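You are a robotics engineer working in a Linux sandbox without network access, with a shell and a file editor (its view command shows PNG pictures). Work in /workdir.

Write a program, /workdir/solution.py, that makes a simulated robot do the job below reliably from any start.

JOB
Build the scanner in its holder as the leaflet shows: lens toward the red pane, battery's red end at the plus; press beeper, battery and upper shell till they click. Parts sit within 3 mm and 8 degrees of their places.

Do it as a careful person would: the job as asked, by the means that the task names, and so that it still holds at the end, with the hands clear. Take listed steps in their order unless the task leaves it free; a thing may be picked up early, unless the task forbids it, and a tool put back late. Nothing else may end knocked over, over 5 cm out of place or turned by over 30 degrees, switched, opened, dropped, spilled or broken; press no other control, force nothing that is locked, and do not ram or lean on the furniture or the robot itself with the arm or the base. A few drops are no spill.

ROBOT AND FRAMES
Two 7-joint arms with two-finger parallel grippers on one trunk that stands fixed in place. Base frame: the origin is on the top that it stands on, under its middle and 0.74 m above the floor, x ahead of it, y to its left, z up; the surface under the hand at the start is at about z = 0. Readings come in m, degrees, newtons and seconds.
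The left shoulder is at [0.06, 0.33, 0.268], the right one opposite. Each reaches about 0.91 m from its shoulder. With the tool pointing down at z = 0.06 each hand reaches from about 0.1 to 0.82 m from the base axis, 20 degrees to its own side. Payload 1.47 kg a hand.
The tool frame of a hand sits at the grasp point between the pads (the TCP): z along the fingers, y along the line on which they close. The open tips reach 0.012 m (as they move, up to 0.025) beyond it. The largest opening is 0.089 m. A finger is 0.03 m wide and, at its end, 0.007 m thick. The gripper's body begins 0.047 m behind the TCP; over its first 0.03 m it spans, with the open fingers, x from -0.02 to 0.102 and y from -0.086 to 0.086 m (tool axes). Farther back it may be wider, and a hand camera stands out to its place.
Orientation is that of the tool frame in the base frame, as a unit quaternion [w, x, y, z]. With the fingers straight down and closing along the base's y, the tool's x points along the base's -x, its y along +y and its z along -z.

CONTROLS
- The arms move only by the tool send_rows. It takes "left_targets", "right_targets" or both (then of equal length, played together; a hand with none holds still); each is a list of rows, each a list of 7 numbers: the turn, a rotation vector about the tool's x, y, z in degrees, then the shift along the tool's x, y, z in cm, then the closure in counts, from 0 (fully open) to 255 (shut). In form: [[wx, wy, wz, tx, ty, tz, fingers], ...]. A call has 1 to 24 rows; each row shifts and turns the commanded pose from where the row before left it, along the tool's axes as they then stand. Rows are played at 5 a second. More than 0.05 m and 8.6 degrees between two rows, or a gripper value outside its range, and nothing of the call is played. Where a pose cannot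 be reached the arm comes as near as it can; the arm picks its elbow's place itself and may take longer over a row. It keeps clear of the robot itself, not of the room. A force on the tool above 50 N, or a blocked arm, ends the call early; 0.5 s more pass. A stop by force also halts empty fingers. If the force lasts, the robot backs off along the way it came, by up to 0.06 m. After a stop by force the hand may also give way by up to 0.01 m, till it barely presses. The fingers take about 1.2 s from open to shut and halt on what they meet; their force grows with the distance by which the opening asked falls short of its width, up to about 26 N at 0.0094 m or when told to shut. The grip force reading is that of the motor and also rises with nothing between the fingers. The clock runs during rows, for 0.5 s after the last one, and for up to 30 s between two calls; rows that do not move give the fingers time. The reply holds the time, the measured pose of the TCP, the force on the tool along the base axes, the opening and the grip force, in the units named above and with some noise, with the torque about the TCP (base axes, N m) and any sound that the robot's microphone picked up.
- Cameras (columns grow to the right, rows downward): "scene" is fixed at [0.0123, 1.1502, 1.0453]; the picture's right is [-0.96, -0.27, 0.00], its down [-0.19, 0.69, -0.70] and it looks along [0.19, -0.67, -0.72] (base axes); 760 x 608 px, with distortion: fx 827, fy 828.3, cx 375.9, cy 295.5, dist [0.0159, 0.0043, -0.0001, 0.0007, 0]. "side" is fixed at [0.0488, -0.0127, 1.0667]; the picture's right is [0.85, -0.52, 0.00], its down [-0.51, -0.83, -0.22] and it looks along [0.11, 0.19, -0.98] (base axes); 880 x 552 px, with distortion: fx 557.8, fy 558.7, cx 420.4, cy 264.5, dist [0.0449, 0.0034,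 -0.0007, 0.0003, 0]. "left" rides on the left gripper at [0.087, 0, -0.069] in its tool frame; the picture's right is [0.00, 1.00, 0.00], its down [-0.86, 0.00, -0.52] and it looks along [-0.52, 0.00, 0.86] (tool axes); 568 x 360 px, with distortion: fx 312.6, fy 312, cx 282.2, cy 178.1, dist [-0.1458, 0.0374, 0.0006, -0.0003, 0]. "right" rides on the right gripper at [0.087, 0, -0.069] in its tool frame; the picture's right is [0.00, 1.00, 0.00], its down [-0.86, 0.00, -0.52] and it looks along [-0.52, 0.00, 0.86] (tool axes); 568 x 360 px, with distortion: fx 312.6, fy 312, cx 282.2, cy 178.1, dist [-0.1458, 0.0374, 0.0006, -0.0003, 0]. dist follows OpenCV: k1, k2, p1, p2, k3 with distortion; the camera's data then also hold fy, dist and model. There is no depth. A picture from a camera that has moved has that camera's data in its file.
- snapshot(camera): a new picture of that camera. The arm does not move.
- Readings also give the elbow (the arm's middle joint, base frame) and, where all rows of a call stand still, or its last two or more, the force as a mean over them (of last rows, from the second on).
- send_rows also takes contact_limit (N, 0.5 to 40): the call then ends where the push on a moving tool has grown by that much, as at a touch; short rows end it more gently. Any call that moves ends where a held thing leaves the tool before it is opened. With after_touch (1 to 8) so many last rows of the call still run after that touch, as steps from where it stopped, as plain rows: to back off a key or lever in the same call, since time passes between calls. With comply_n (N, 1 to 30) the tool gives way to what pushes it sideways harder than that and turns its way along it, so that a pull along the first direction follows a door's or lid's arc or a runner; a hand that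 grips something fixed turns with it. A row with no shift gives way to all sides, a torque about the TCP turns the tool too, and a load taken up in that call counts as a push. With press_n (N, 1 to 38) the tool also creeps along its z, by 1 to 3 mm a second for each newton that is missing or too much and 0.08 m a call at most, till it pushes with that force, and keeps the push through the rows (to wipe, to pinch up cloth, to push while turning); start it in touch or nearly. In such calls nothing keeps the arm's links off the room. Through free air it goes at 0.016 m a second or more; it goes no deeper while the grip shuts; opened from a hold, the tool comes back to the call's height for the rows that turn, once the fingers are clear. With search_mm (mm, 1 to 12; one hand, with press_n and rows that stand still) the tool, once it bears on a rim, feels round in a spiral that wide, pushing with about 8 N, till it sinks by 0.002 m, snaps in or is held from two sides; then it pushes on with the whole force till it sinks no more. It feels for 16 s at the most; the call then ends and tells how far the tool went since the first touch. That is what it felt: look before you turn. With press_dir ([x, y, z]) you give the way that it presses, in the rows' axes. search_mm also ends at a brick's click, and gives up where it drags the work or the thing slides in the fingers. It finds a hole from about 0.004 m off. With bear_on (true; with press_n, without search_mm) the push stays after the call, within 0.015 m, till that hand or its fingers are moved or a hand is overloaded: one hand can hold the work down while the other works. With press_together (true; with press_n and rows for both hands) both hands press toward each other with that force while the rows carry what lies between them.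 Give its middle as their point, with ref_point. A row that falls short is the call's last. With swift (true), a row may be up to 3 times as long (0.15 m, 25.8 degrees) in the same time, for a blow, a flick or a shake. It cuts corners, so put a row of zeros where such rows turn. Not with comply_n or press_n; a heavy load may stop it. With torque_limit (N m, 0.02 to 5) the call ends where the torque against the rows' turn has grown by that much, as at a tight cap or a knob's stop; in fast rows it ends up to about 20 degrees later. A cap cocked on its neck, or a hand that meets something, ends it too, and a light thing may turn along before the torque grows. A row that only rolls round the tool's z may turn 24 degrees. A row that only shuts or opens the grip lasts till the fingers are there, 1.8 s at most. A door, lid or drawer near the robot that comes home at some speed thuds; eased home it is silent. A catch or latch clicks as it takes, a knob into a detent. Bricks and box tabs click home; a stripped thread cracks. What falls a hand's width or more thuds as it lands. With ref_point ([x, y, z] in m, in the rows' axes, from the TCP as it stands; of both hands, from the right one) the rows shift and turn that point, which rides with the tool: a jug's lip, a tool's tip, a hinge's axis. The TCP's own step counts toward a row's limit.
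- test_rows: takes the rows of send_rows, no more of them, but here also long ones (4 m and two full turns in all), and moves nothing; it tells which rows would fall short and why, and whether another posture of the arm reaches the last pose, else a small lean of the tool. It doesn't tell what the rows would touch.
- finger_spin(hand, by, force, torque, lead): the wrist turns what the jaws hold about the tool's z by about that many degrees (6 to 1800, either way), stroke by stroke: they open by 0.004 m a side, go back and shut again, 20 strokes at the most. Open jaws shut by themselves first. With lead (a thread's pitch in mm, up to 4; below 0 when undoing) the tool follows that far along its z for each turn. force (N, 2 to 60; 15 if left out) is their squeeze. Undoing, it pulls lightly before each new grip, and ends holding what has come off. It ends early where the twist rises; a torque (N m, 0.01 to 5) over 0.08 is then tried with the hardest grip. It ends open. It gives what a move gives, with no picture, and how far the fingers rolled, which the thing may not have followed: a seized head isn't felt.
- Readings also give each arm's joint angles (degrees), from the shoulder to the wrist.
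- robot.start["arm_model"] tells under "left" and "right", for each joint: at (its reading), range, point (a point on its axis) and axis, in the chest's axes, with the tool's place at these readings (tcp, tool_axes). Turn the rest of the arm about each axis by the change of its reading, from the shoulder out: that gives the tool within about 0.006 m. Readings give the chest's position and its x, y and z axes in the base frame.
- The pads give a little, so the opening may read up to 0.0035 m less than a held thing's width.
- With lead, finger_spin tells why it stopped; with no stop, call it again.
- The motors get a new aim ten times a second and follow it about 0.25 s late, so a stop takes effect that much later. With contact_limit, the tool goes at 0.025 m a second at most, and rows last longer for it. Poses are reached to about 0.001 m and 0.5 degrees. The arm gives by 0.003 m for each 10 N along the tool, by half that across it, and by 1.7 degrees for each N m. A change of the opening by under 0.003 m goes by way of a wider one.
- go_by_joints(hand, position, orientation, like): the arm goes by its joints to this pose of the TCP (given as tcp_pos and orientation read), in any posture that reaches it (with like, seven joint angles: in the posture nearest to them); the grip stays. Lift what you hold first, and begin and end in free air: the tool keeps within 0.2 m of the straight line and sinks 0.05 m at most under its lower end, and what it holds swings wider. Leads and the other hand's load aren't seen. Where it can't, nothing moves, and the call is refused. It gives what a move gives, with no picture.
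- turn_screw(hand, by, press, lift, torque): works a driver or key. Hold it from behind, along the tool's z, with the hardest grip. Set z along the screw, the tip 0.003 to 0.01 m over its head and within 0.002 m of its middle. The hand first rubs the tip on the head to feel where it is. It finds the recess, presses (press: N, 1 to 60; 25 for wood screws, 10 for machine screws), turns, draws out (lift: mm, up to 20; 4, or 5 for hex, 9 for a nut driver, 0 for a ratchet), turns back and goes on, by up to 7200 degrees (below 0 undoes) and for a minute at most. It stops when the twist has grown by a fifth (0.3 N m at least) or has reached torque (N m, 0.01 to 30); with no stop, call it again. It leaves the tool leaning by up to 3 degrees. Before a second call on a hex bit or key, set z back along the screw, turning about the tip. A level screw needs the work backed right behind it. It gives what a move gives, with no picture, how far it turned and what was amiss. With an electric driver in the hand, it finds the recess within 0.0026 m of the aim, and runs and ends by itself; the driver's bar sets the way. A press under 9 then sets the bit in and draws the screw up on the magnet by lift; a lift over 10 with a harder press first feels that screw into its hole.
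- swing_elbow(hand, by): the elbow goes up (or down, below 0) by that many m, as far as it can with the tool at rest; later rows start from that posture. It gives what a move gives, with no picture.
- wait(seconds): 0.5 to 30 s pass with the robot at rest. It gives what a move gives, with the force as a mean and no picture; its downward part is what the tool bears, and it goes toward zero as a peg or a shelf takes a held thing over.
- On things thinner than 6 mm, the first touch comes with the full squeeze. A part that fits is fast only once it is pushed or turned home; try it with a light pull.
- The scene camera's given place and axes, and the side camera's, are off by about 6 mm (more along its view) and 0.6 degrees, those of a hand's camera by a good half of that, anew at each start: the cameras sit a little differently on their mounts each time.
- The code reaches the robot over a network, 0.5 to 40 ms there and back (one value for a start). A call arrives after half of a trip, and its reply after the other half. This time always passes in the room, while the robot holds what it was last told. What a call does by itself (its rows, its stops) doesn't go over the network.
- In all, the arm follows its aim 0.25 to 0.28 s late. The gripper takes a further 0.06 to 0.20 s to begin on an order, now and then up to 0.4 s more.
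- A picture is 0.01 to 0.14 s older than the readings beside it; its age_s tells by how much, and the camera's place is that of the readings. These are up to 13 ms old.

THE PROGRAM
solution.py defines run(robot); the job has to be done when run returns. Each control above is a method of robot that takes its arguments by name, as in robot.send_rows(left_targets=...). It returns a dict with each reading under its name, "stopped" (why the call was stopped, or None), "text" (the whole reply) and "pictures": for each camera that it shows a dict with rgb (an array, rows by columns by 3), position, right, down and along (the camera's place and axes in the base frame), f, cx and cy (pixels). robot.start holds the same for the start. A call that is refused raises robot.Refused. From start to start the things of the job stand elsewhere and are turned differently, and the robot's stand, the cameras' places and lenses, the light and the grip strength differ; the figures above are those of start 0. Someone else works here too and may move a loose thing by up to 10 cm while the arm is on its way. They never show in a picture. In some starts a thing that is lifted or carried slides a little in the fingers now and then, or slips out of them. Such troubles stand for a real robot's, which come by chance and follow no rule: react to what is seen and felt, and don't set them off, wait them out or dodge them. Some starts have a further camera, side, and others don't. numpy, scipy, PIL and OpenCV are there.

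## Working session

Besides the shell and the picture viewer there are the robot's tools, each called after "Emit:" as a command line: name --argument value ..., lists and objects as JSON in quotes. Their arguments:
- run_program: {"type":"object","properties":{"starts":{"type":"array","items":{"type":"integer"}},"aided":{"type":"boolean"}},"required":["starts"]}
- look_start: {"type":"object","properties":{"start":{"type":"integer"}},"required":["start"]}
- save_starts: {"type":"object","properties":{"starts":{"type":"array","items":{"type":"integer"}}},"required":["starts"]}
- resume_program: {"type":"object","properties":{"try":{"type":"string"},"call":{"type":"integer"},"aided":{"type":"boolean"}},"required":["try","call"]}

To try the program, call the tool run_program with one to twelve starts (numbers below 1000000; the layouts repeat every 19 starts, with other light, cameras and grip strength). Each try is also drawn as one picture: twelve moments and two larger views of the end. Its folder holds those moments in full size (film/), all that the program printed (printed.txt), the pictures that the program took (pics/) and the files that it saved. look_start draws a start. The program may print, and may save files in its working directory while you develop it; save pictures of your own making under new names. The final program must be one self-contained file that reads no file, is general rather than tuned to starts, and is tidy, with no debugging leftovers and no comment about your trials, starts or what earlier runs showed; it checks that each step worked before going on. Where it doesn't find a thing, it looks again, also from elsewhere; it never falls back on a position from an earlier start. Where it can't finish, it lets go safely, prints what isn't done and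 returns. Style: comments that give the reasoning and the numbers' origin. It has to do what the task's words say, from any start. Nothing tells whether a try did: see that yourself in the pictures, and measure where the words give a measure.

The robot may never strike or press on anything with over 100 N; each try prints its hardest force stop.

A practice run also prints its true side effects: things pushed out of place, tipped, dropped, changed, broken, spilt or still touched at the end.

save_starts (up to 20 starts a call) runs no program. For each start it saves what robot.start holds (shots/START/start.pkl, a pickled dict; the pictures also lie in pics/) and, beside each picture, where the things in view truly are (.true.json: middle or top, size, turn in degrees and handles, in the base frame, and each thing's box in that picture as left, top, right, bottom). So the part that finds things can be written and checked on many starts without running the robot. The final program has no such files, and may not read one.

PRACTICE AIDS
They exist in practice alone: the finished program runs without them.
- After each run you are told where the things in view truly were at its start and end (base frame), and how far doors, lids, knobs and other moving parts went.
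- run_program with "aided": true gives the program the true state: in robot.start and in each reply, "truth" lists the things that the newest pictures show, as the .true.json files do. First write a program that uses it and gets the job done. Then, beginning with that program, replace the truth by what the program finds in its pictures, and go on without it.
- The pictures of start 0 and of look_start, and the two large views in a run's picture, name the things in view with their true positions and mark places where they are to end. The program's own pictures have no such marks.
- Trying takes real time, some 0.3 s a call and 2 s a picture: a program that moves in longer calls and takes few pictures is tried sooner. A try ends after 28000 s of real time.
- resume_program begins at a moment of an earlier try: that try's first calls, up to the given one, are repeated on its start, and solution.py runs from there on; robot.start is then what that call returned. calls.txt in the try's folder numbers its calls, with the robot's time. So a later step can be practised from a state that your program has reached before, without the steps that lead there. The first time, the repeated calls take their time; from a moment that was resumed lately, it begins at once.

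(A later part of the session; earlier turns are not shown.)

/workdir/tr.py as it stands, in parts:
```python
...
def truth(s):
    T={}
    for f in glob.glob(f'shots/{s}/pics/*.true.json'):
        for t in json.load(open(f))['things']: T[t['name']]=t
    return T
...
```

```bash
cd /workdir/dev; cat job1.py; cat x2.py; cat meas.py; cat show.py; cat ../tr.py
```

```text
import pickle,time
NAMES={'lower shell':'lower scanner shell','scan engine':'scan engine','red pane':'red scanner pane','lamp lens':'green lamp lens','board':'green circuit board','beeper':'black beeper','switch':'white trigger switch','trigger':'orange trigger','battery':'blue battery','contact plate':'charging contact plate','upper shell':'upper scanner shell'}
np.set_printoptions(suppress=True,precision=2,linewidth=170)
def sp(p): return f"{p.t*1000} yaw {p.yaw:.1f} tilt {p.tilt:.1f}"
def sm(m): return f"mount {m.fix.t*1000} {Rotation.from_matrix(m.fix.R).as_rotvec(degrees=True)}"
TRUTH={};N=[0,0]
_call=Cell.call
def call(self,control,**k):
    r=_call(self,control,**k);N[0]+=1
    for t in r.get('truth',[]) or []: TRUTH[t['name']]=t
    ex=[l for l in r['text'].split('\n') if not l.startswith(('left','right','clock','chest')) and control in('send_rows','wait') and 'stopped in' not in l]+[k for k in r if 'sound' in k]
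    if (r['stopped'] and 'as much as was asked' not in r['stopped']) or ex: print('   call',N[0],control,(r['stopped'] or '')[:110],ex)
    return r
Cell.call=call
_look=Arm.look
def look(self,tag='v'):
    v=_look(self);N[1]+=1
    pickle.dump(dict(pictures={self.name:self.cell.reading['pictures'][self.name]},reading={k:x for k,x in self.cell.reading.items() if k not in('pictures','truth')},truth=dict(TRUTH),fix=(self.mount.fix.R,self.mount.fix.t),free=np.packbits(v.free)),open(f'{tag.replace(" ","")}_{N[1]:03d}.pkl','wb'))
    return v
Arm.look=look
def true_pose(name):
    t=TRUTH[name];return Pose.flat(*t['centre'][:2],t['centre'][2]-t['size'][2]/2,t['yaw'])

def above(pose): return pose.shifted(UP*(TRAVEL_HEIGHT-pose.t[2]))
def hold(part,flip,lean=0.): return part.grip*hand_pose((0,0,abs(lean)*MM/6),flip,lean)*Pose(t=(0,0,-tip_reach(part.width)))
LEVEL=(20,20,1.5,1e-3,1e-3,20)
class Job:
    def __init__(self,robot):
        self.cell=Cell(robot);self.arms=self.cell.arms;self.built=[]
    def survey(self):
        views=[]
        for arm in self.arms: arm.rise(0.32);arm.rest=arm.q
        for arm in self.arms:
            s=arm.side
            for pose in (hand_pose((0.34,s*0.45,0.30),0),) if 0 else ():
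                pass
            arm.travel(hand_pose((0.34,s*0.45,0.31),0));views.append(arm.look('survey'));arm.rest=arm.q
        for arm in self.arms:
            s=arm.side
            for pose in (hand_pose((0.46,s*0.22,0.36),0,35),hand_pose((0.33,s*0.04,0.31),0)):
                arm.travel(pose);views.append(arm.look('survey'))
            arm.rest=arm.plan([hand_pose((.26,.53*s,.25),45*s)],OPEN)[1]
        l=TRUTH['leaflet'];self.cell.leaflet=Pose.flat(*l['centre'][:2],0,l['yaw'])*at(0,-96.5)
        best=None
        for v in views:
            r=v.rgb.astype(float)+4;a=np.log(r[...,0]/r[...,1]);b=np.log(r[...,2]/r[...,1])
            n,lab,st,ce=cv2.connectedComponentsWithStats(((b<-0.7)&(abs(a-.16)<.15)).astype(np.uint8))
            for k in np.argsort(-st[1:,4])[:1]+1:
                y,x=np.nonzero(lab==k);P=v.on_level(np.c_[x,y],.012).mean(0)
                p,s=refine(HOLDER,Pose.flat(*P[:2],0,-90)*at(-12,-15),[v],reaches=(10,6,4,2));s*=min(1,len(HOLDER.visible(p,v))/300)
                if best is None or s>best[0]: best=s,p
        self.holder=best[1];print('holder',sp(self.holder),best[0])
    def calibrate(self,arm):
        views=[];c=self.holder((0.008,0.005,0));out=np.degrees(np.arctan2(*(c-arm.kin.shoulder)[1::-1]))
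        for turn,lean,z in ((-110,0,.125),(-40,0,.125),(0,30,.14),(40,0,.125),(110,0,.125)):
            pose=hand_pose(c+UP*z,out+turn,lean)*Pose(t=(-0.001*lean,0,0))
            if arm.plan([pose],OPEN)[1] is None: print('skip',turn);continue
            arm.travel(pose);views.append(arm.look('holder'))
        self.holder,s=refine(HOLDER,self.holder,views,(20,20,2,1e-3,1e-3,20),(16,12,8,5,3,2,1.5,1.5),calibrate=True)
        print('calibrated',arm.name,sp(self.holder),round(s,2),sm(arm.mount))
        for v in views: print('   ',(refine(HOLDER,self.holder,[v],LEVEL,(2,1.5))[0].t-self.holder.t)*1000)
    def choose(self,part,pose,goal):
        options=[]
        for arm in self.arms:
            for flip,lean in [(f,l) for f in (0,180) for l in (0.,-12.,12.)]:
                h=hold(part,flip,lean);c2,q2=arm.plan([above(goal*h),goal*h],part.width+.006)
                if q2 is None: continue
                for twin in part.twins(pose):
                    c1,q1=arm.plan([above(twin*h),twin*h],part.width+.014)
                    if q1 is not None: options.append((abs(lean)/8+c1+c2+0.3*(abs(arm.q-arm.rest).max()<10),arm,h,twin,q1,q2))
        if not options: raise Failed('no grasp')
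        return min(options,key=lambda o:o[0])
    def others(self): return [(p.shape,self.shell*p.seat) for p in self.built]
    def fit(self,part):
        print('=====',part.name,'call',N[0],'clock',self.cell.reading['clock'])
        pickle.dump(dict(holder=(self.holder.R,self.holder.t),shell=(self.shell.R,self.shell.t),leaf=(self.cell.leaflet.R,self.cell.leaflet.t),fix=[(a.mount.fix.R,a.mount.fix.t) for a in self.arms],rest=[a.rest for a in self.arms],closure=[a.closure for a in self.arms],truth=TRUTH,model=self.cell.reading['arm_model']),open(f'state{N[0]}.pk','wb'))
        pose=true_pose(NAMES[part.name]);goal=self.shell*part.seat
        cost,arm,h,pose,q1,q2=self.choose(part,pose,goal);print(arm.name,round(cost,1),q1,q2)
        arm.travel(above(pose*h),q1)
        arm.closure=int(np.interp(part.width/MM+16,OPENINGS,COUNTS))
        arm.move(above(pose*h)*Pose(t=(-0.04,0,0.02)));v1=arm.look(part.name)
        t=true_pose(NAMES[part.name]);pose=min(part.twins(t),key=lambda p:p.gap(pose)[1])
        loose=LEVEL if part.period!=30 else LEVEL[:5]+(1e-3,)
        pose,s=refine(part.shape,pose,[v1],loose,(5,3,2,1.5));print('first',sp(pose),round(s,2),'truth',sp(t))
        arm.move((pose*h).shifted(UP*0.03));v2=arm.look(part.name)
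        pose,s=refine(part.shape,pose,[v1,v2],loose,(3,2,1.5,1.5));print('second',sp(pose),round(s,2))
        arm.align((pose*h).shifted(UP*0.016))
        hit=arm.feel(pose*h,5,0.003);print('down',hit,(arm.pose.t-(pose*h).t)*1000)
        assert not hit
        arm.set_fingers(SHUT);print('width',arm.width,arm.read('finger_force'),arm.read('wrist_force'))
        off=(h.inv().t-(arm.pose.inv()*pose).t)*(1,0,1);held=h.inv().shifted(-off);print('off',off*1000)
        arm.move(arm.pose.shifted(UP*0.03));v=arm.look(part.name)
        p,s=refine(part.shape,v.hand*held,[v],(3,3,3,3,3,3),(3,2,1.5));print('in hand',sp(held.inv()*v.hand.inv()*p),round(s,2),arm.width)
        arm.travel(above(goal*h),q2)
        arm.move((goal*held.inv()).shifted(UP*0.035));v=arm.look(part.name)
        p,s=refine(part.shape,v.hand*held,[v],(3,3,3,3,3,3),(3,2,1.5));print('in hand',sp(held.inv()*v.hand.inv()*p),round(s,2),arm.width)
        if part is LOWER_SHELL:
            p,s=refine(HOLDER,self.holder,[v],LEVEL,(3,2,1.5),[(part.shape,v.hand*held)]);self.shell=p*at(0,0,PLATE_TOP)
        else:
            self.shell,s=refine(LOWER,self.shell,[v],LEVEL,(3,2,1.5),self.others()+[(part.shape,v.hand*held)])
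        print('shell',sp(self.shell),round(s,2))
        target=self.shell*part.seat*held.inv()
        arm.align(target.shifted(UP*0.015));print('aligned',(arm.pose.t-target.t)*1000)
        hit=arm.feel(target.shifted(-UP*0.004),8,0.0015);print('in',hit,(arm.pose.t-target.t)*1000,arm.read('wrist_force'),arm.width)
        if arm.pose.t[2]-target.t[2]>0.001:
            hit=arm.feel(target.shifted(-UP*0.006),18,0.001);print('again',hit,(arm.pose.t-target.t)*1000,arm.read('wrist_force'),arm.width)
        if arm.pose.t[2]-target.t[2]>0.003 and part.name in ('board','switch','trigger','contact plate','red pane','lamp lens','scan engine','lower shell'):
            r=arm.send([np.zeros(6)]*2,press_n=10,search_mm=4);print('search',(arm.pose.t-target.t)*1000,r['text'][:400])
        arm.look(part.name)
        arm.open_to(part.width+0.004);print('opened',arm.width,arm.read('wrist_force'))
        arm.move(arm.pose.shifted(UP*0.06));v=arm.look(part.name)
        if part is LOWER_SHELL: self.shell,s=refine(LOWER,self.shell,[v],LEVEL,(3,2,1.5));print('placed',sp(self.shell),s)
        else:
            p,s=refine(part.shape,self.shell*part.seat,[v],(3,3,3,3,3,3),(4,3,2,1.5),self.others()+[(LOWER,self.shell)]);print('seated',sp((self.shell*part.seat).inv()*p),round(s,2))
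            self.built.append(part)
        print('TRUE',TRUTH.get(NAMES[part.name]),'want',sp(self.shell*part.seat))
        spots={'beeper':[(0,0,16,0)],'battery':[(0,0,18,90)],'upper shell':[(15,10,17,0),(-30,62,17,0),(30,45,17,0),(20,-62,17,0)]}.get(part.name,[])
        for x,y,z,_ in spots:
            tip=Pose(arm.pose.R,(self.shell*part.seat)(np.array([x,y,z])*MM))*Pose(t=(0,0,-tip_reach(0)))
            if part.name=='beeper': tip=Pose(arm.pose.R,(self.shell*part.seat)(np.array([7,0,z])*MM)+UP*tip_reach(0))
            arm.closure=250;arm.move(tip.shifted(UP*0.03),settle=4);arm.move(tip.shifted(UP*0.01))
            for lim in (4,15,25):
                hit=arm.feel(tip.shifted(-UP*0.012),lim,0.001);print('press',lim,hit,(arm.pose.t-tip.t)*1000,arm.read('wrist_force'))
            arm.move(tip.shifted(UP*0.03));arm.look(part.name);print('TRUE',TRUTH.get(NAMES[part.name]))
        if spots: arm.rise();arm.look(part.name);print('TRUE',TRUTH.get(NAMES[part.name]))

RESUME=None
def run(robot):
    if RESUME:
        S=pickle.load(open(RESUME[0],'rb'));first=pickle.load(open(f'/workdir/shots/{RESUME[2]}/start.pkl','rb'));first['arm_model']=S['model']
        real=robot.start;robot.start=first;job=Job(robot);job.cell.call('wait',seconds=0.5);TRUTH.update(S['truth']);N[0]=int(RESUME[0].split('state')[1][:-3])+1
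        job.holder=Pose(*S['holder']);job.shell=Pose(*S['shell']);job.cell.leaflet=Pose(*S['leaf'])
        for a,f,r,c in zip(job.arms,S['fix'],S['rest'],S['closure']): a.mount.fix=Pose(*f);a.rest=r;a.closure=c
        job.built=PARTS[1:RESUME[1]];todo=PARTS[RESUME[1]:]
    else:
        for t in robot.start['truth']: TRUTH[t['name']]=t
        job=Job(robot);job.survey()
        for arm in job.arms[::-1]: job.calibrate(arm)
        job.shell=job.holder*at(0,0,PLATE_TOP);todo=PARTS
    for part in todo: job.fit(part)
    for arm in job.arms: arm.park()

def run(robot):
    S=pickle.load(open('/workdir/runs/011_start6/state267.pk','rb'));first=pickle.load(open(f'/workdir/shots/6/start.pkl','rb'));first['arm_model']=S['model']
    robot.start=first;job=Job(robot);job.cell.call('wait',seconds=0.5);TRUTH.update(S['truth']);N[0]=268
    job.holder=Pose(*S['holder']);job.shell=Pose(*S['shell']);job.cell.leaflet=Pose(*S['leaf'])
    for a,f,r,c in zip(job.arms,S['fix'],S['rest'],S['closure']): a.mount.fix=Pose(*f);a.rest=r;a.closure=c
    job.built=PARTS[1:9];job.fit(PARTS[9]);self=job;part=PARTS[10];L,R=job.arms
    pose=true_pose(NAMES[part.name]);goal=self.shell*at(0,0,15.8)
    cost,arm,h,pose,q1,q2=self.choose(part,pose,goal);print(arm.name,round(cost,1),q1,q2)
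    arm.closure=100;arm.travel(above(goal*h),q2);V=[]
    for dx,dz in ((-.03,0),(0,-.03),(0.03,-.03)):
        arm.move(above(goal*h).shifted(UP*dz)*Pose(t=(dx,0,0)));V.append(arm.look('full'))
        print(sp(refine(LOWER,self.shell,V[-1:],FLAT,(3,2,1.5),self.others())[0]))
    self.shell,s=refine(LOWER,Pose(self.shell.R,[*self.shell.t[:2],.0123]),V,FLAT,(3,2,1.5),self.others());print('shell',sp(self.shell),s);goal=self.shell*at(0,0,15.8)
    arm.travel(above(pose*h),q1)
    arm.move(above(pose*h)*Pose(t=(-0.04,0,0.02)));v1=arm.look(part.name)
    arm.move((pose*h).shifted(UP*0.03));v2=arm.look(part.name)
    pose,s=refine(part.shape,pose,[v1,v2],LEVEL,(3,2,1.5,1.5));print('second',sp(pose),round(s,2))
    arm.align((pose*h).shifted(UP*0.016));hit=arm.feel(pose*h,5,0.003);arm.set_fingers(SHUT);arm.look(part.name)
    off=(h.inv().t-(arm.pose.inv()*pose).t)*(1,0,1);held=h.inv().shifted(-off)
    arm.travel(above(goal*h),q2)
    for dx,dy,yaw in [(0,0,0),(.8,0,0),(1.6,0,0),(-.8,0,0),(-1.6,0,0),(0,.8,0),(0,1.6,0),(0,-.8,0),(0,-1.6,0),(0,0,.7),(0,0,-.7),(.8,.8,0),(.8,-.8,0),(-.8,.8,0),(-.8,-.8,0),(0,0,0)]:
        t=goal*at(dx,dy,0,yaw)*held.inv();arm.move(t.shifted(UP*.016));arm.align(t.shifted(UP*0.0135));arm.look('probe');rel=lambda:sp(goal.inv()*arm.pose*held)
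        print('PROBE',dx,dy,yaw,'from',rel())
        for lim in (3,10):
            hit=arm.feel(t.shifted(UP*0.002),lim,0.001);print('   ',lim,hit,rel(),arm.read('wrist_force'),arm.read('torque'))
            if not hit: break
        arm.move(arm.pose.shifted(UP*.012),step=.006,settle=0)
    print(TRUTH)
from core import *
import pickle,glob,os,mv
np.set_printoptions(suppress=True,precision=2,linewidth=170)
def loadv(run,pat,mounts):
    out=[]
    for f in sorted(glob.glob(f'../runs/{run}/{pat}_[0-9][0-9][0-9].pkl'),key=lambda f:f[-7:]):
        r=pickle.load(open(f,'rb'));h=list(r['pictures'])[0]
        if h not in mounts: continue
        v=View(r['pictures'][h],mounts[h]);v.free=mv.fingermask()>0;v.name=os.path.basename(f);out.append(v)
    return out
def showm(m): return f"mount {m.fix.t*1000} {Rotation.from_matrix(m.fix.R).as_rotvec(degrees=True)}"
def showp(p): return f"{p.t*1000} yaw {p.yaw:.2f} tilt {p.tilt:.2f}"
def edges(shape,pose,views,reach=2.5,only=None,minlen=3,kinds='tbu'):
    """per-edge offsets: outward (mm) and up"""
    D={}
    for view in views:
        keep=shape.visible(pose,view)
        if not len(keep): continue
        P=pose(shape.points[keep]);uv,n=view.edge_lines(P,shape.along[keep]@pose.R.T)
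        o,c=view.find_edges(uv,n,reach)
        g=np.stack([dot(view.project(P+1e-5*e)-uv,n)/1e-2 for e in pose.R.T],1)
        for i,k in enumerate(keep): D.setdefault(tuple(shape.ids[k]),[]).append(np.r_[g[i],o[i],min(c[i]/0.12,1)**2,k])
    for (k,j),L in sorted(D.items()):
        if only is not None and k not in only: continue
        L=np.array(L);pr=shape.prisms[k];a,b,n1,n2,sm=list(pr.edge_list())[j]
        if np.linalg.norm(b-a)<minlen*MM or L[:,4].sum()<8: continue
        t=unit(b-a);kind='u' if abs(t[2])>.9 else 't' if n1[2]>0 else 'b'
        if kind not in kinds: continue
        B=np.array([[1,0,0],[0,1,0.]]) if kind=='u' else np.array([[t[1],-t[0],0],[0,0,1]])
        A=L[:,:3]@pr.place.R@B.T;x=np.zeros(2)
        for it in range(20):
            w=L[:,4]/(1+((L[:,3]-A@x)/0.5)**2);H=A.T@(A*w[:,None])+np.eye(2)*2;x=np.linalg.solve(H,A.T@(w*L[:,3]))
        sd=np.sqrt(np.diag(np.linalg.inv(H)))*2
        print(f"p{k} {kind} ({a[0]*1e3:.1f},{a[1]*1e3:.1f})>({b[0]*1e3:.1f},{b[1]*1e3:.1f}) z{b[2]*1e3:.1f}: {x[0]:+.2f} {x[1]:+.2f} sd {sd[0]:.2f} {sd[1]:.2f} r {np.median(abs(L[:,3]-A@x)):.2f}")
def draw(items,view,scale=2,g=0.6,crop=None,others=()):
    im=cv2.resize((255*(view.rgb[...,::-1]/255.)**g).astype(np.uint8),None,fx=scale,fy=scale,interpolation=cv2.INTER_CUBIC)
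    U=[]
    for shape,pose in items:
        keep=shape.visible(pose,view,others);uv=(view.project(pose(shape.points[keep]))+.5)*scale-.5;U.append(uv)
        for u in uv: cv2.circle(im,(int(u[0]*16),int(u[1]*16)),12,(255,0,255),-1,cv2.LINE_AA,4)
    if crop:
        U=np.vstack(U);c=(U.min(0)+U.max(0))/2 if len(U) else np.array([284,180])*scale
        im=cv2.getRectSubPix(im,(int(crop[0]*scale),int(crop[1]*scale)),(int(c[0])+.5,int(c[1])+.5))
    return im
def tile(ims,out,cols):
    import sys;sys.path.append('..');from mont import mont;mont(ims,out,cols)
def offset_poly(v,d):
    v=np.array(v,float);e=np.roll(v,-1,0)-v;n=unit(np.c_[e[:,1],-e[:,0]]);d=np.broadcast_to(d,len(v));out=[]
    for i in range(len(v)):
        A=np.array([n[i-1],n[i]])
        out.append(v[i]+(np.linalg.solve(A,[d[i-1],d[i]]) if abs(np.linalg.det(A))>0.1 else n[i]*(d[i-1]+d[i])/2))
    return np.array(out)
def joint(groups,cal=True,reaches=(4,3,2,1.5,1.5),sig=1.5,verbose=True,loose=FLAT):
    """groups: list of [prisms,pose,views]; fits sides, z, pose, mount"""
    mount=groups[0][2][0].mount
    for reach in reaches:
        rows=[];n=6;offs=[]
        for prisms,pose,views in groups:
            base=[];o=n;n+=6
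            for p in prisms: base.append(n);n+=len(p.v)+2
            offs.append((o,base))
        for (prisms,pose,views),(o,base) in zip(groups,offs):
            sh=Shape(prisms)
            ELs=[list(p.edge_list()) for p in prisms]
            for view in views:
                keep=sh.visible(pose,view)
                if not len(keep): continue
                P=pose(sh.points[keep]);uv,nn=view.edge_lines(P,sh.along[keep]@pose.R.T);of,c=view.find_edges(uv,nn,reach);cam=view.pose
                g=np.stack([dot(view.project(P+1e-5*e)-uv,nn)/1e-5 for e in np.eye(3)],1)
                J=np.zeros((len(keep),n+2));J[:,:6]=np.c_[-g@cam.R,-np.cross(P-cam.t,g)@cam.R];J[:,o:o+6]=np.c_[g,np.cross(P-pose.t,g)]
                for i,kk in enumerate(keep):
                    k,j=sh.ids[kk];p=prisms[k];m=len(p.v);side=j//(len(ELs[k])//m);a,b,n1,n2,_=ELs[k][j];gl=g[i]@pose.R@p.place.R
                    t=unit(b-a)
                    if abs(t[2])>.9:
                        A=np.array([n1[:2],n2[:2]])
                        w=gl[:2]@np.linalg.inv(A) if abs(np.linalg.det(A))>.3 else np.full(2,gl@n1/2)
                        J[i,base[k]+(side-1)%m]=w[0];J[i,base[k]+side]=w[1]
                    else:
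                        J[i,base[k]+side]=gl@[t[1],-t[0],0];J[i,base[k]+m+(n1[2]>0)]=gl[2]
                J[:,-2]=of;J[:,-1]=np.clip(c/.12,0,1)**2;rows.append(J)
        R=np.vstack(rows);pr=np.full(n,sig*MM*0.3);pr[:6]=np.r_[[5e-3]*3,[1e-2]*3] if cal else 1e-9
        for (prisms,_,_),(o,base) in zip(groups,offs):
            pr[o:o+6]=np.r_[np.array(loose[:3])*MM,np.radians(loose[3:])]
            for p,b in zip(prisms,base): pr[b+len(p.v):b+len(p.v)+2]=2e-3
        A=R[:,:-2]*pr;x=np.zeros(n)
        for it in range(5):
            w=R[:,-1]/(1+((R[:,-2]-A@x)/(.3*reach))**2);x=np.linalg.solve(A.T@(A*w[:,None])+np.eye(n),A.T@(w*R[:,-2]))
        med=np.median(abs(R[:,-2]-A@x)[R[:,-1]>.5]);x*=pr
        mount.fix=mount.fix*Pose(Rotation.from_rotvec(x[3:6]).as_matrix(),x[:3])
        for G,(o,base) in zip(groups,offs):
            G[1]=Pose(Rotation.from_rotvec(x[o+3:o+6]).as_matrix()@G[1].R,G[1].t+x[o:o+3]);new=[]
            for p,b in zip(G[0],base):
                m=len(p.v);z1=p.z1+x[b+m+1];z0=z1 if p.z0==p.z1 else p.z0+x[b+m]
                new.append(Prism(offset_poly(p.v,x[b:b+m])/MM,z0/MM,z1/MM,p.colour,p.edges,p.place,p.side))
            G[0]=new
    print('median',round(med,3),showm(mount))
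    for prisms,pose,views in groups:
        print(showp(pose))
        for k,p in enumerate(prisms):
            if not verbose or not p.edges: continue
            v=p.v/MM
            if len(v) in (6,24) and np.ptp(np.linalg.norm(v-v.mean(0),axis=1))<1: s=f'round {v.mean(0)} r {np.linalg.norm(v-v.mean(0),axis=1).mean():.2f}'
            elif len(v)==4: s=f'x {v[[0,3],0].mean():.2f} {v[[1,2],0].mean():.2f} y {v[[0,1],1].mean():.2f} {v[[2,3],1].mean():.2f}'
            else: s=', '.join(f'({a:.1f}, {b:.1f})' for a,b in v)
            print(f' p{k} z {p.z0/MM:.2f} {p.z1/MM:.2f} {s}')
def load(run,pat):
    out=[];M={}
    for f in sorted(glob.glob(f'/workdir/runs/{run}*/{pat}_[0-9][0-9][0-9].pkl'),key=lambda f:f[-7:]):
        d=pickle.load(open(f,'rb'));h=list(d['pictures'])[0];m=Mount();m.fix=Pose(*d['fix']);v=View(d['pictures'][h],m)
        v.free=np.unpackbits(d['free'])[:v.free.size].reshape(v.free.shape)>0;v.name=os.path.basename(f)[:-4];v.arm=h;v.d=d
        w,x,y,z=d['reading'][h+'_orientation'];v.hand=Pose(Rotation.from_quat([x,y,z,w]).as_matrix(),d['reading'][h+'_tcp_pos']);v.width=d['reading'][h+'_width'];out.append(v)
    return out
import sys,pickle,glob,cv2,numpy as np
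sys.path.append('/workdir');from mont import mont
# show.py run cols scale gamma crop(x0,x1,y0,y1) numbers...
run=glob.glob(f'/workdir/runs/{sys.argv[1]}*')[0];cols=int(sys.argv[2]);sc=float(sys.argv[3]);g=float(sys.argv[4]);x0,x1,y0,y1=map(int,sys.argv[5].split(','));ims=[]
for n in sys.argv[6:]:
    for f in sorted(glob.glob(f'{run}/*_{int(n):03d}.pkl') if n.isdigit() else glob.glob(f'{run}/{n}_*.pkl')):
        p=list(pickle.load(open(f,'rb'))['pictures'].values())[0]
        im=cv2.resize((255*(p['rgb'][y0:y1,x0:x1,::-1]/255.)**g).astype(np.uint8),None,fx=sc,fy=sc,interpolation=cv2.INTER_CUBIC)
        cv2.putText(im,f.split('/')[-1][:-4],(5,15),0,0.5,(0,255,255),1);ims.append(im)
mont(ims,'/tmp/a.png',cols)
import json,glob,pickle,numpy as np
def truth(s):
    T={}
    for f in glob.glob(f'shots/{s}/pics/*.true.json'):
        for t in json.load(open(f))['things']: T[t['name']]=t
    return T
if __name__=='__main__':
  for s in range(19):
    T=truth(s); d=pickle.load(open(f'shots/{s}/start.pkl','rb'))
    print(s,list(d['pictures']),np.round(d['left_tcp_pos'],2),np.round(d['right_tcp_pos'],2),np.round(d['chest position'],3), 'scene',np.round(d['pictures']['scene']['position'],2))
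    print('   ',' | '.join(f"{n.split()[0][:3]}{n.split()[-1][:4]} {t['centre'][0]:.2f},{t['centre'][1]:.2f},{t['yaw']:.0f}" for n,t in sorted(T.items())))
```

```bash
cd /workdir; cat dev/x3.py; ls runs; ls start0/pics; python3 - <<'E'
import sys
sys.path.insert(0,'/workdir')
from tr import truth
T=truth(0)
for k,v in T.items(): print(k,v)
E
python3 tr.py
```

```text
def run(robot):
    job=Job(robot);L,R=job.arms;out=[]
    for a in job.arms: a.rise(.32);a.rest=a.q
    for a in job.arms: a.rest=a.plan([hand_pose((.26,.53*a.side,.25),45*a.side)],OPEN)[1]
    job.cell.leaflet=Pose.flat(.508,.07,0,-90);rng=np.random.default_rng(0)
    def rows(arm,legs):
        R=arm.pose.R;return [np.r_[R.T@t,100*R.T@s] for t,s in legs]
    Z=np.zeros(3)
    def err(arm,t):
        p=arm.pose;return np.r_[(p((0,0,.035))-t((0,0,.035)))*1000,Rotation.from_matrix(p.R@t.R.T).as_rotvec(degrees=True)]
    def delta(arm,t): p=arm.pose;return Rotation.from_matrix(t.R@p.R.T).as_rotvec(degrees=True),t.t-p.t
    for arm in job.arms:
        for P,hd in (((.3,.05,.12),0),((.35,.2,.12),75),((.24,-.05,.12),-100)):
            base=hand_pose(P,hd);arm.travel(base.shifted(UP*.04))
            for strat in 'AABBCCDD':
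                t=base.shifted(np.r_[rng.uniform(-3,3,2),0]*MM);arm.move(base.shifted(UP*.03),settle=0);E=[]
                if strat=='A':
                    for g in (.009,.006,.003,0): arm.move(t.shifted(UP*g),step=.01);E.append(err(arm,t.shifted(UP*g)))
                if strat=='B':
                    arm.move(t);E.append(err(arm,t))
                    for k in range(3):
                        w,s=delta(arm,t);arm.send(rows(arm,[(w,s+UP*.003),(Z,Z),(Z,-UP*.0015),(Z,-UP*.0015),(Z,Z)]));E.append(err(arm,t))
                if strat=='C':
                    for k in range(4): arm.move(t);E.append(err(arm,t))
                if strat=='D':
                    for i,g in enumerate((.009,.006,.003,0)):
                        w,s=delta(arm,t.shifted(UP*g));k=1 if i==0 else .5;s=s*(k,k,1);n=3 if i==0 else 2;arm.send(rows(arm,[(w*k/n,s/n)]*n+[(Z,Z)]));E.append(err(arm,t.shifted(UP*g)))
                arm.send(rows(arm,[(Z,-UP*.0015)]*2+[(Z,Z)]));E.append(err(arm,t.shifted(-UP*.003)))
                arm.send(rows(arm,[(Z,-UP*.0015)]*4+[(Z,Z)]));E.append(err(arm,t.shifted(-UP*.009)))
                out.append((arm.name,strat,np.array(E)))
    pickle.dump(out,open('align.pk','wb'))
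    for s in 'ABCD':
        E=np.array([o[2] for o in out if o[1]==s]);print(s,'xy',np.sqrt((E[...,:2]**2).sum(-1).mean(0)),'z',E[...,2].std(0),'tilt',np.sqrt((E[...,3:5]**2).sum(-1).mean(0)),'yaw',np.sqrt((E[...,5]**2).mean(0)))
002_start0
003_start1
004_start17
005_start17
006_start4
007_start4
008_start4
009_start4
010_start4
011_start6
011_start9
012_start6
013_start6
014_start6
015_start6
016_start4
000_left.json
000_left.png
000_right.json
000_right.png
000_scene.json
000_scene.png
000_side.json
000_side.png
lower scanner shell {'name': 'lower scanner shell', 'centre': [0.179, 0.474, 0.011], 'size': [0.104, 0.175, 0.022], 'yaw': -6.0, 'tilt': 0, 'foot_top_z': [0.0, 0.022]}
red scanner pane {'name': 'red scanner pane', 'centre': [0.254, 0.106, 0.02], 'size': [0.03, 0.004, 0.023], 'yaw': -85.0, 'tilt': 0, 'foot_top_z': [0.008, 0.031]}
green lamp lens {'name': 'green lamp lens', 'centre': [0.299, 0.11, 0.02], 'size': [0.014, 0.004, 0.023], 'yaw': -85.0, 'tilt': 0, 'foot_top_z': [0.008, 0.031]}
charging contact plate {'name': 'charging contact plate', 'centre': [0.344, 0.114, 0.02], 'size': [0.024, 0.004, 0.023], 'yaw': -85.0, 'tilt': 0, 'foot_top_z': [0.008, 0.031]}
scan engine {'name': 'scan engine', 'centre': [0.403, -0.185, 0.011], 'size': [0.021, 0.022, 0.022], 'yaw': -64.0, 'tilt': 0, 'foot_top_z': [0.0, 0.022]}
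green circuit board {'name': 'green circuit board', 'centre': [0.33, -0.046, 0.009], 'size': [0.051, 0.025, 0.017], 'yaw': 67.0, 'tilt': 0, 'foot_top_z': [0.0, 0.017]}
white trigger switch {'name': 'white trigger switch', 'centre': [0.188, -0.071, 0.011], 'size': [0.009, 0.014, 0.021], 'yaw': -83.0, 'tilt': 0, 'foot_top_z': [0.0, 0.021]}
orange trigger {'name': 'orange trigger', 'centre': [0.409, -0.081, 0.011], 'size': [0.017, 0.022, 0.022], 'yaw': 68.0, 'tilt': 0, 'foot_top_z': [0.0, 0.022]}
black beeper {'name': 'black beeper', 'centre': [0.513, -0.032, 0.008], 'size': [0.011, 0.011, 0.016], 'yaw': -32.0, 'tilt': 0, 'foot_top_z': [0.0, 0.016]}
blue battery {'name': 'blue battery', 'centre': [0.304, 0.057, 0.017], 'size': [0.018, 0.065, 0.018], 'yaw': -85.0, 'tilt': 9, 'foot_top_z': [0.007, 0.028]}
upper scanner shell {'name': 'upper scanner shell', 'centre': [0.437, 0.561, 0.009], 'size': [0.104, 0.175, 0.017], 'yaw': -121.0, 'tilt': 0, 'foot_top_z': [0.0, 0.017], 'box': [252, 26, 346, 164]}
leaflet {'name': 'leaflet', 'centre': [0.559, 0.218, 0.133], 'size': [0.42, 0.193, 0.265], 'yaw': -85.0, 'tilt': 0, 'foot_top_z': [0.0, 0.265], 'box': [-14, 106, 230, 364]}
small parts rack {'name': 'small parts rack', 'centre': [0.301, 0.085, 0.008], 'size': [0.11, 0.14, 0.016], 'yaw': -85.0, 'tilt': 0, 'foot_top_z': [0.0, 0.016], 'box': [-12, 19, 12, 64]}
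0 ['scene', 'right', 'left', 'side'] [0.4  0.53 0.35] [0.46 0.04 0.25] [-0.     0.     0.268] scene [0.01 1.15 1.05]
    blabeep 0.51,-0.03,-32 | blubatt 0.30,0.06,-85 | chaplat 0.34,0.11,-85 | greboar 0.33,-0.05,67 | grelens 0.30,0.11,-85 | lealeaf 0.56,0.22,-85 | lowshel 0.18,0.47,-6 | oratrig 0.41,-0.08,68 | redpane 0.25,0.11,-85 | scaengi 0.40,-0.18,-64 | smarack 0.30,0.09,-85 | uppshel 0.44,0.56,-121 | whiswit 0.19,-0.07,-83
1 ['scene', 'right', 'left', 'side'] [0.43 0.17 0.29] [ 0.37 -0.13  0.33] [0.    0.    0.268] scene [ 0.31 -0.61  0.76]
    blabeep 0.17,0.05,37 | blubatt 0.26,-0.19,-106 | chaplat 0.32,-0.15,-106 | greboar 0.33,-0.06,161 | grelens 0.27,-0.14,-106 | lealeaf 0.56,0.02,-77 | lowshel 0.20,0.18,-99 | oratrig 0.23,-0.28,-145 | redpane 0.23,-0.13,-106 | scaengi 0.15,-0.25,157 | smarack 0.27,-0.16,-106 | uppshel 0.29,0.48,-151 | whiswit 0.34,-0.28,9
2 ['scene', 'right', 'left', 'side'] [0.46 0.23 0.32] [ 0.44 -0.14  0.25] [ 0.    -0.     0.268] scene [ 0.3  -0.69  0.67]
    blabeep 0.34,-0.24,-168 | blubatt 0.18,-0.19,-88 | chaplat 0.23,-0.13,-88 | greboar 0.46,-0.24,52 | grelens 0.18,-0.13,-88 | lealeaf 0.54,0.09,-93 | lowshel 0.27,0.29,-97 | oratrig 0.36,0.19,-60 | redpane 0.14,-0.14,-88 | scaengi 0.18,-0.26,40 | smarack 0.18,-0.16,-88 | uppshel 0.30,0.49,-109 | whiswit 0.26,-0.05,60
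3 ['scene', 'right', 'left', 'side'] [0.38 0.08 0.3 ] [ 0.49 -0.4   0.3 ] [-0.    -0.     0.268] scene [ 0.23 -0.79  0.7 ]
    blabeep 0.21,-0.30,95 | blubatt 0.36,-0.26,-74 | chaplat 0.39,-0.19,-74 | greboar 0.21,-0.43,28 | grelens 0.34,-0.20,-74 | lealeaf 0.61,-0.03,-91 | lowshel 0.39,0.11,86 | oratrig 0.18,-0.17,176 | redpane 0.30,-0.22,-74 | scaengi 0.48,-0.13,106 | smarack 0.35,-0.23,-74 | uppshel 0.21,0.31,7 | whiswit 0.20,-0.25,-33
4 ['scene', 'right', 'left', 'side'] [0.43 0.17 0.3 ] [ 0.44 -0.13  0.29] [ 0.    -0.     0.268] scene [ 0.47 -0.74  0.48]
    blabeep 0.16,-0.20,-22 | blubatt 0.31,-0.13,-94 | chaplat 0.36,-0.08,-94 | greboar 0.29,-0.27,171 | grelens 0.31,-0.08,-94 | lealeaf 0.60,0.07,-90 | lowshel 0.40,0.21,43 | oratrig 0.46,-0.25,-93 | redpane 0.27,-0.07,-94 | scaengi 0.14,-0.02,156 | smarack 0.31,-0.10,-94 | uppshel 0.46,0.44,-145 | whiswit 0.31,-0.32,-104
5 ['scene', 'right', 'left', 'side'] [0.38 0.09 0.31] [ 0.45 -0.3   0.26] [-0.     0.     0.268] scene [-0.08  0.07  1.05]
    blabeep 0.29,-0.26,-3 | blubatt 0.16,-0.17,-76 | chaplat 0.19,-0.10,-76 | greboar 0.16,-0.29,-174 | grelens 0.14,-0.12,-76 | lealeaf 0.55,-0.00,-87 | lowshel 0.20,0.20,103 | oratrig 0.22,-0.38,-15 | redpane 0.10,-0.13,-76 | scaengi 0.31,-0.29,101 | smarack 0.15,-0.14,-76 | uppshel 0.31,0.38,-70 | whiswit 0.44,-0.24,-131
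6 ['scene', 'right', 'left', 'side'] [0.33 0.5  0.35] [0.46 0.02 0.24] [-0.     0.     0.268] scene [ 0.35 -0.58  0.65]
    blabeep 0.32,-0.07,-102 | blubatt 0.29,0.01,-93 | chaplat 0.34,0.07,-93 | greboar 0.49,0.03,53 | grelens 0.30,0.07,-93 | lealeaf 0.61,0.29,-92 | lowshel 0.36,0.44,68 | oratrig 0.37,-0.08,-34 | redpane 0.25,0.07,-93 | scaengi 0.11,0.03,154 | smarack 0.30,0.04,-93 | uppshel 0.10,0.59,-95 | whiswit 0.21,-0.16,76
7 ['scene', 'right', 'left', 'side'] [0.37 0.14 0.32] [ 0.43 -0.18  0.26] [-0.    -0.     0.268] scene [-0.02 -0.12  1.11]
    blabeep 0.16,-0.31,-80 | blubatt 0.32,-0.20,-75 | chaplat 0.34,-0.14,-75 | greboar 0.06,-0.14,-162 | grelens 0.30,-0.15,-75 | lealeaf 0.59,-0.03,-88 | lowshel 0.37,0.20,36 | oratrig 0.17,0.08,126 | redpane 0.26,-0.16,-75 | scaengi 0.27,-0.28,49 | smarack 0.31,-0.18,-75 | uppshel 0.36,0.48,-1 | whiswit 0.45,-0.10,-159
8 ['scene', 'right', 'left', 'side'] [0.45 0.12 0.25] [ 0.42 -0.19  0.24] [-0.    -0.     0.268] scene [-0.24 -0.33  1.  ]
    blabeep 0.11,-0.23,-112 | blubatt 0.35,-0.21,-89 | chaplat 0.40,-0.15,-89 | greboar 0.13,-0.04,-167 | grelens 0.35,-0.15,-89 | lealeaf 0.60,0.07,-90 | lowshel 0.34,0.22,96 | oratrig 0.47,-0.05,-118 | redpane 0.31,-0.15,-89 | scaengi 0.39,-0.07,154 | smarack 0.35,-0.18,-89 | uppshel 0.32,0.41,147 | whiswit 0.56,-0.32,-167
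9 ['scene', 'right', 'left', 'side'] [0.39 0.06 0.31] [ 0.37 -0.28  0.34] [ 0.    -0.     0.268] scene [-0.17 -0.44  0.91]
    blabeep 0.14,-0.17,-88 | blubatt 0.24,-0.32,-107 | chaplat 0.30,-0.28,-107 | greboar 0.37,-0.39,-172 | grelens 0.25,-0.27,-107 | lealeaf 0.58,-0.01,-89 | lowshel 0.28,0.11,-59 | oratrig 0.32,-0.17,-134 | redpane 0.21,-0.26,-107 | scaengi 0.38,-0.32,115 | smarack 0.25,-0.29,-107 | uppshel 0.39,0.32,119 | whiswit 0.45,-0.26,61
10 ['scene', 'right', 'left', 'side'] [0.43 0.17 0.31] [ 0.37 -0.12  0.3 ] [-0.    -0.     0.268] scene [-0.21 -0.4   0.85]
    blabeep 0.34,-0.33,-127 | blubatt 0.29,-0.21,-73 | chaplat 0.32,-0.15,-73 | greboar 0.05,-0.25,17 | grelens 0.28,-0.16,-73 | lealeaf 0.54,0.09,-90 | lowshel 0.25,0.29,-95 | oratrig 0.23,-0.06,44 | redpane 0.23,-0.17,-73 | scaengi 0.35,-0.07,-176 | smarack 0.28,-0.18,-73 | uppshel 0.28,0.48,-111 | whiswit 0.40,-0.14,96
11 ['scene', 'right', 'left', 'side'] [0.36 0.14 0.33] [ 0.44 -0.15  0.27] [0.    0.    0.268] scene [-0.21 -0.37  0.92]
    blabeep 0.09,-0.04,164 | blubatt 0.23,-0.20,-87 | chaplat 0.27,-0.14,-87 | greboar 0.27,-0.29,98 | grelens 0.23,-0.14,-87 | lealeaf 0.51,-0.06,-100 | lowshel 0.18,0.17,-168 | oratrig 0.06,-0.12,52 | redpane 0.18,-0.14,-87 | scaengi 0.08,-0.00,-144 | smarack 0.23,-0.17,-87 | uppshel 0.31,0.42,-76 | whiswit 0.23,-0.37,-38
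12 ['scene', 'right', 'left', 'side'] [0.38 0.27 0.32] [ 0.38 -0.07  0.32] [-0.     0.     0.268] scene [-0.21  0.48  0.96]
    blabeep 0.17,-0.20,90 | blubatt 0.31,-0.14,-100 | chaplat 0.36,-0.09,-100 | greboar 0.28,-0.38,163 | grelens 0.32,-0.08,-100 | lealeaf 0.60,0.06,-89 | lowshel 0.33,0.28,-81 | oratrig 0.03,-0.24,-158 | redpane 0.27,-0.07,-100 | scaengi 0.11,-0.01,52 | smarack 0.31,-0.11,-100 | uppshel 0.34,0.49,-107 | whiswit 0.15,-0.11,51
13 ['scene', 'right', 'left', 'side'] [0.43 0.17 0.25] [ 0.42 -0.19  0.3 ] [-0.     0.     0.268] scene [-0.01 -0.44  0.88]
    blabeep 0.32,-0.31,19 | blubatt 0.16,-0.10,-113 | chaplat 0.22,-0.07,-113 | greboar 0.36,-0.12,166 | grelens 0.18,-0.05,-113 | lealeaf 0.57,0.07,-88 | lowshel 0.19,0.18,121 | oratrig 0.35,-0.18,-29 | redpane 0.14,-0.04,-113 | scaengi 0.25,-0.31,176 | smarack 0.17,-0.08,-113 | uppshel 0.21,0.40,-100 | whiswit 0.44,-0.03,-166
14 ['scene', 'right', 'left', 'side'] [0.38 0.08 0.29] [ 0.42 -0.19  0.3 ] [-0.    -0.     0.268] scene [0.58 0.74 0.66]
    blabeep 0.17,-0.25,-27 | blubatt 0.40,-0.21,-69 | chaplat 0.42,-0.14,-69 | greboar 0.10,-0.09,79 | grelens 0.38,-0.16,-69 | lealeaf 0.61,0.07,-92 | lowshel 0.28,0.23,-98 | oratrig 0.47,0.04,111 | redpane 0.34,-0.17,-69 | scaengi 0.23,-0.08,-102 | smarack 0.39,-0.18,-69 | uppshel 0.32,0.41,79 | whiswit 0.27,-0.40,-18
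15 ['scene', 'right', 'left', 'side'] [0.54 0.03 0.3 ] [ 0.37 -0.28  0.33] [-0.     0.     0.268] scene [ 0.6  -0.68  0.78]
    blabeep 0.43,-0.21,-126 | blubatt 0.28,-0.25,-84 | chaplat 0.32,-0.19,-84 | greboar 0.13,-0.15,-27 | grelens 0.27,-0.20,-84 | lealeaf 0.60,-0.05,-93 | lowshel 0.28,0.11,81 | oratrig 0.34,-0.40,-158 | redpane 0.23,-0.20,-84 | scaengi 0.45,-0.43,24 | smarack 0.28,-0.22,-84 | uppshel 0.39,0.40,-52 | whiswit 0.19,-0.41,-37
16 ['scene', 'right', 'left', 'side'] [0.45 0.47 0.29] [0.46 0.03 0.3 ] [0.    0.    0.268] scene [-0.43 -0.44  0.35]
    blabeep 0.16,-0.15,69 | blubatt 0.20,0.07,-87 | chaplat 0.24,0.13,-87 | greboar 0.25,-0.04,52 | grelens 0.20,0.13,-87 | lealeaf 0.61,0.23,-90 | lowshel 0.33,0.47,-62 | oratrig 0.47,0.35,-179 | redpane 0.15,0.12,-87 | scaengi 0.37,0.00,-10 | smarack 0.20,0.10,-87 | uppshel 0.11,0.62,-74 | whiswit 0.40,0.13,78
17 ['scene', 'right', 'left', 'side'] [0.41 0.21 0.29] [ 0.38 -0.09  0.33] [ 0.    -0.     0.268] scene [-0.12 -0.3   0.92]
    blabeep 0.17,-0.05,-42 | blubatt 0.27,-0.22,-81 | chaplat 0.30,-0.16,-81 | greboar 0.12,-0.18,-43 | grelens 0.26,-0.17,-81 | lealeaf 0.55,0.05,-97 | lowshel 0.19,0.23,-88 | oratrig 0.21,-0.30,123 | redpane 0.21,-0.17,-81 | scaengi 0.32,-0.09,-55 | smarack 0.26,-0.19,-81 | uppshel 0.30,0.46,-80 | whiswit 0.38,-0.13,-55
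18 ['scene', 'right', 'left', 'side'] [0.35 0.53 0.35] [0.39 0.03 0.29] [-0.     0.     0.268] scene [0.04 1.06 0.69]
    blabeep 0.07,0.11,-129 | blubatt 0.29,0.04,-80 | chaplat 0.32,0.10,-80 | greboar 0.46,-0.12,-160 | grelens 0.28,0.09,-80 | lealeaf 0.61,0.26,-91 | lowshel 0.38,0.41,79 | oratrig 0.22,0.36,-116 | redpane 0.23,0.08,-80 | scaengi 0.47,0.16,-7 | smarack 0.28,0.07,-80 | uppshel 0.17,0.53,-157 | whiswit 0.37,-0.06,-59
```

View /workdir/start0/pics/000_side.png

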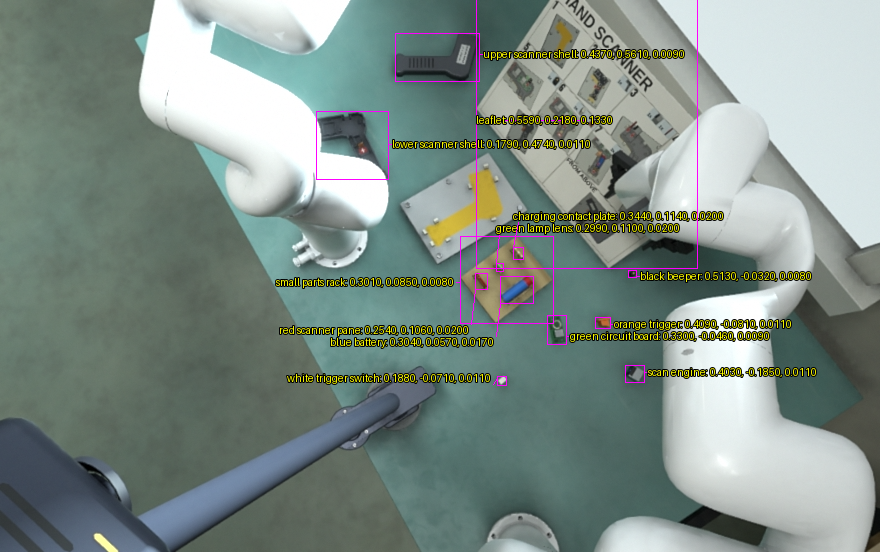

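```bash
cd /workdir; python3 - <<'E'
from tr import truth
for s in range(19):
    T=truth(s); print(s,[(n,t['tilt'],t['foot_top_z']) for n,t in T.items() if t['tilt']], len(T))
E
ls runs/002_start0 runs/003_start1 | head -80; ls /tmp/*.png /workdir/*.png
```

```text
0 [('blue battery', 9, [0.007, 0.028])] 13
1 [('blue battery', 9, [0.007, 0.028])] 13
2 [('blue battery', 9, [0.007, 0.028])] 13
3 [('blue battery', 9, [0.007, 0.028])] 13
4 [('blue battery', 9, [0.007, 0.028])] 13
5 [('blue battery', 9, [0.007, 0.028])] 13
6 [('blue battery', 9, [0.007, 0.028])] 13
7 [('blue battery', 9, [0.007, 0.028])] 13
8 [('blue battery', 9, [0.007, 0.028])] 13
9 [('blue battery', 9, [0.007, 0.028])] 13
10 [('blue battery', 9, [0.007, 0.028])] 13
11 [('blue battery', 9, [0.007, 0.028])] 13
12 [('blue battery', 9, [0.007, 0.028])] 13
13 [('blue battery', 9, [0.007, 0.028])] 13
14 [('blue battery', 9, [0.007, 0.028])] 13
15 [('blue battery', 9, [0.007, 0.028])] 13
16 [('blue battery', 9, [0.007, 0.028])] 13
17 [('blue battery', 9, [0.007, 0.028])] 13
18 [('blue battery', 9, [0.007, 0.028])] 13
runs/002_start0:
all.pkl
all.png
calls.txt
film
film.png
l00.pkl
l00.png
l01.pkl
l01.png
l02.pkl
l02.png
l03.pkl
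l03.png
l10.pkl
l10.png
l11.pkl
l11.png
l12.pkl
l12.png
l13.pkl
l13.png
l20.pkl
l20.png
l21.pkl
l21.png
l22.pkl
l22.png
l23.pkl
l23.png
pics
printed.txt
solution.py

runs/003_start1:
batt_058.pkl
batt_058.png
batt_059.pkl
batt_059.png
batt_060.pkl
batt_060.png
batt_061.pkl
batt_061.png
batt_062.pkl
batt_062.png
batt_063.pkl
batt_063.png
batt_064.pkl
batt_064.png
beeper_040.pkl
beeper_040.png
beeper_041.pkl
beeper_041.png
beeper_042.pkl
beeper_042.png
board_043.pkl
board_043.png
board_044.pkl
board_044.png
board_045.pkl
board_045.png
board_046.pkl
board_046.png
board_047.pkl
board_047.png
board_048.pkl
board_048.png
board_049.pkl
board_049.png
board_050.pkl
board_050.png
calls.txt
film
film.png
holder_027.pkl
holder_027.png
holder_028.pkl
holder_028.png
holder_029.pkl
holder_029.png
/tmp/a.png
/tmp/b.png
/tmp/c.pngls: cannot access '/workdir/*.png': No such file or directory
```

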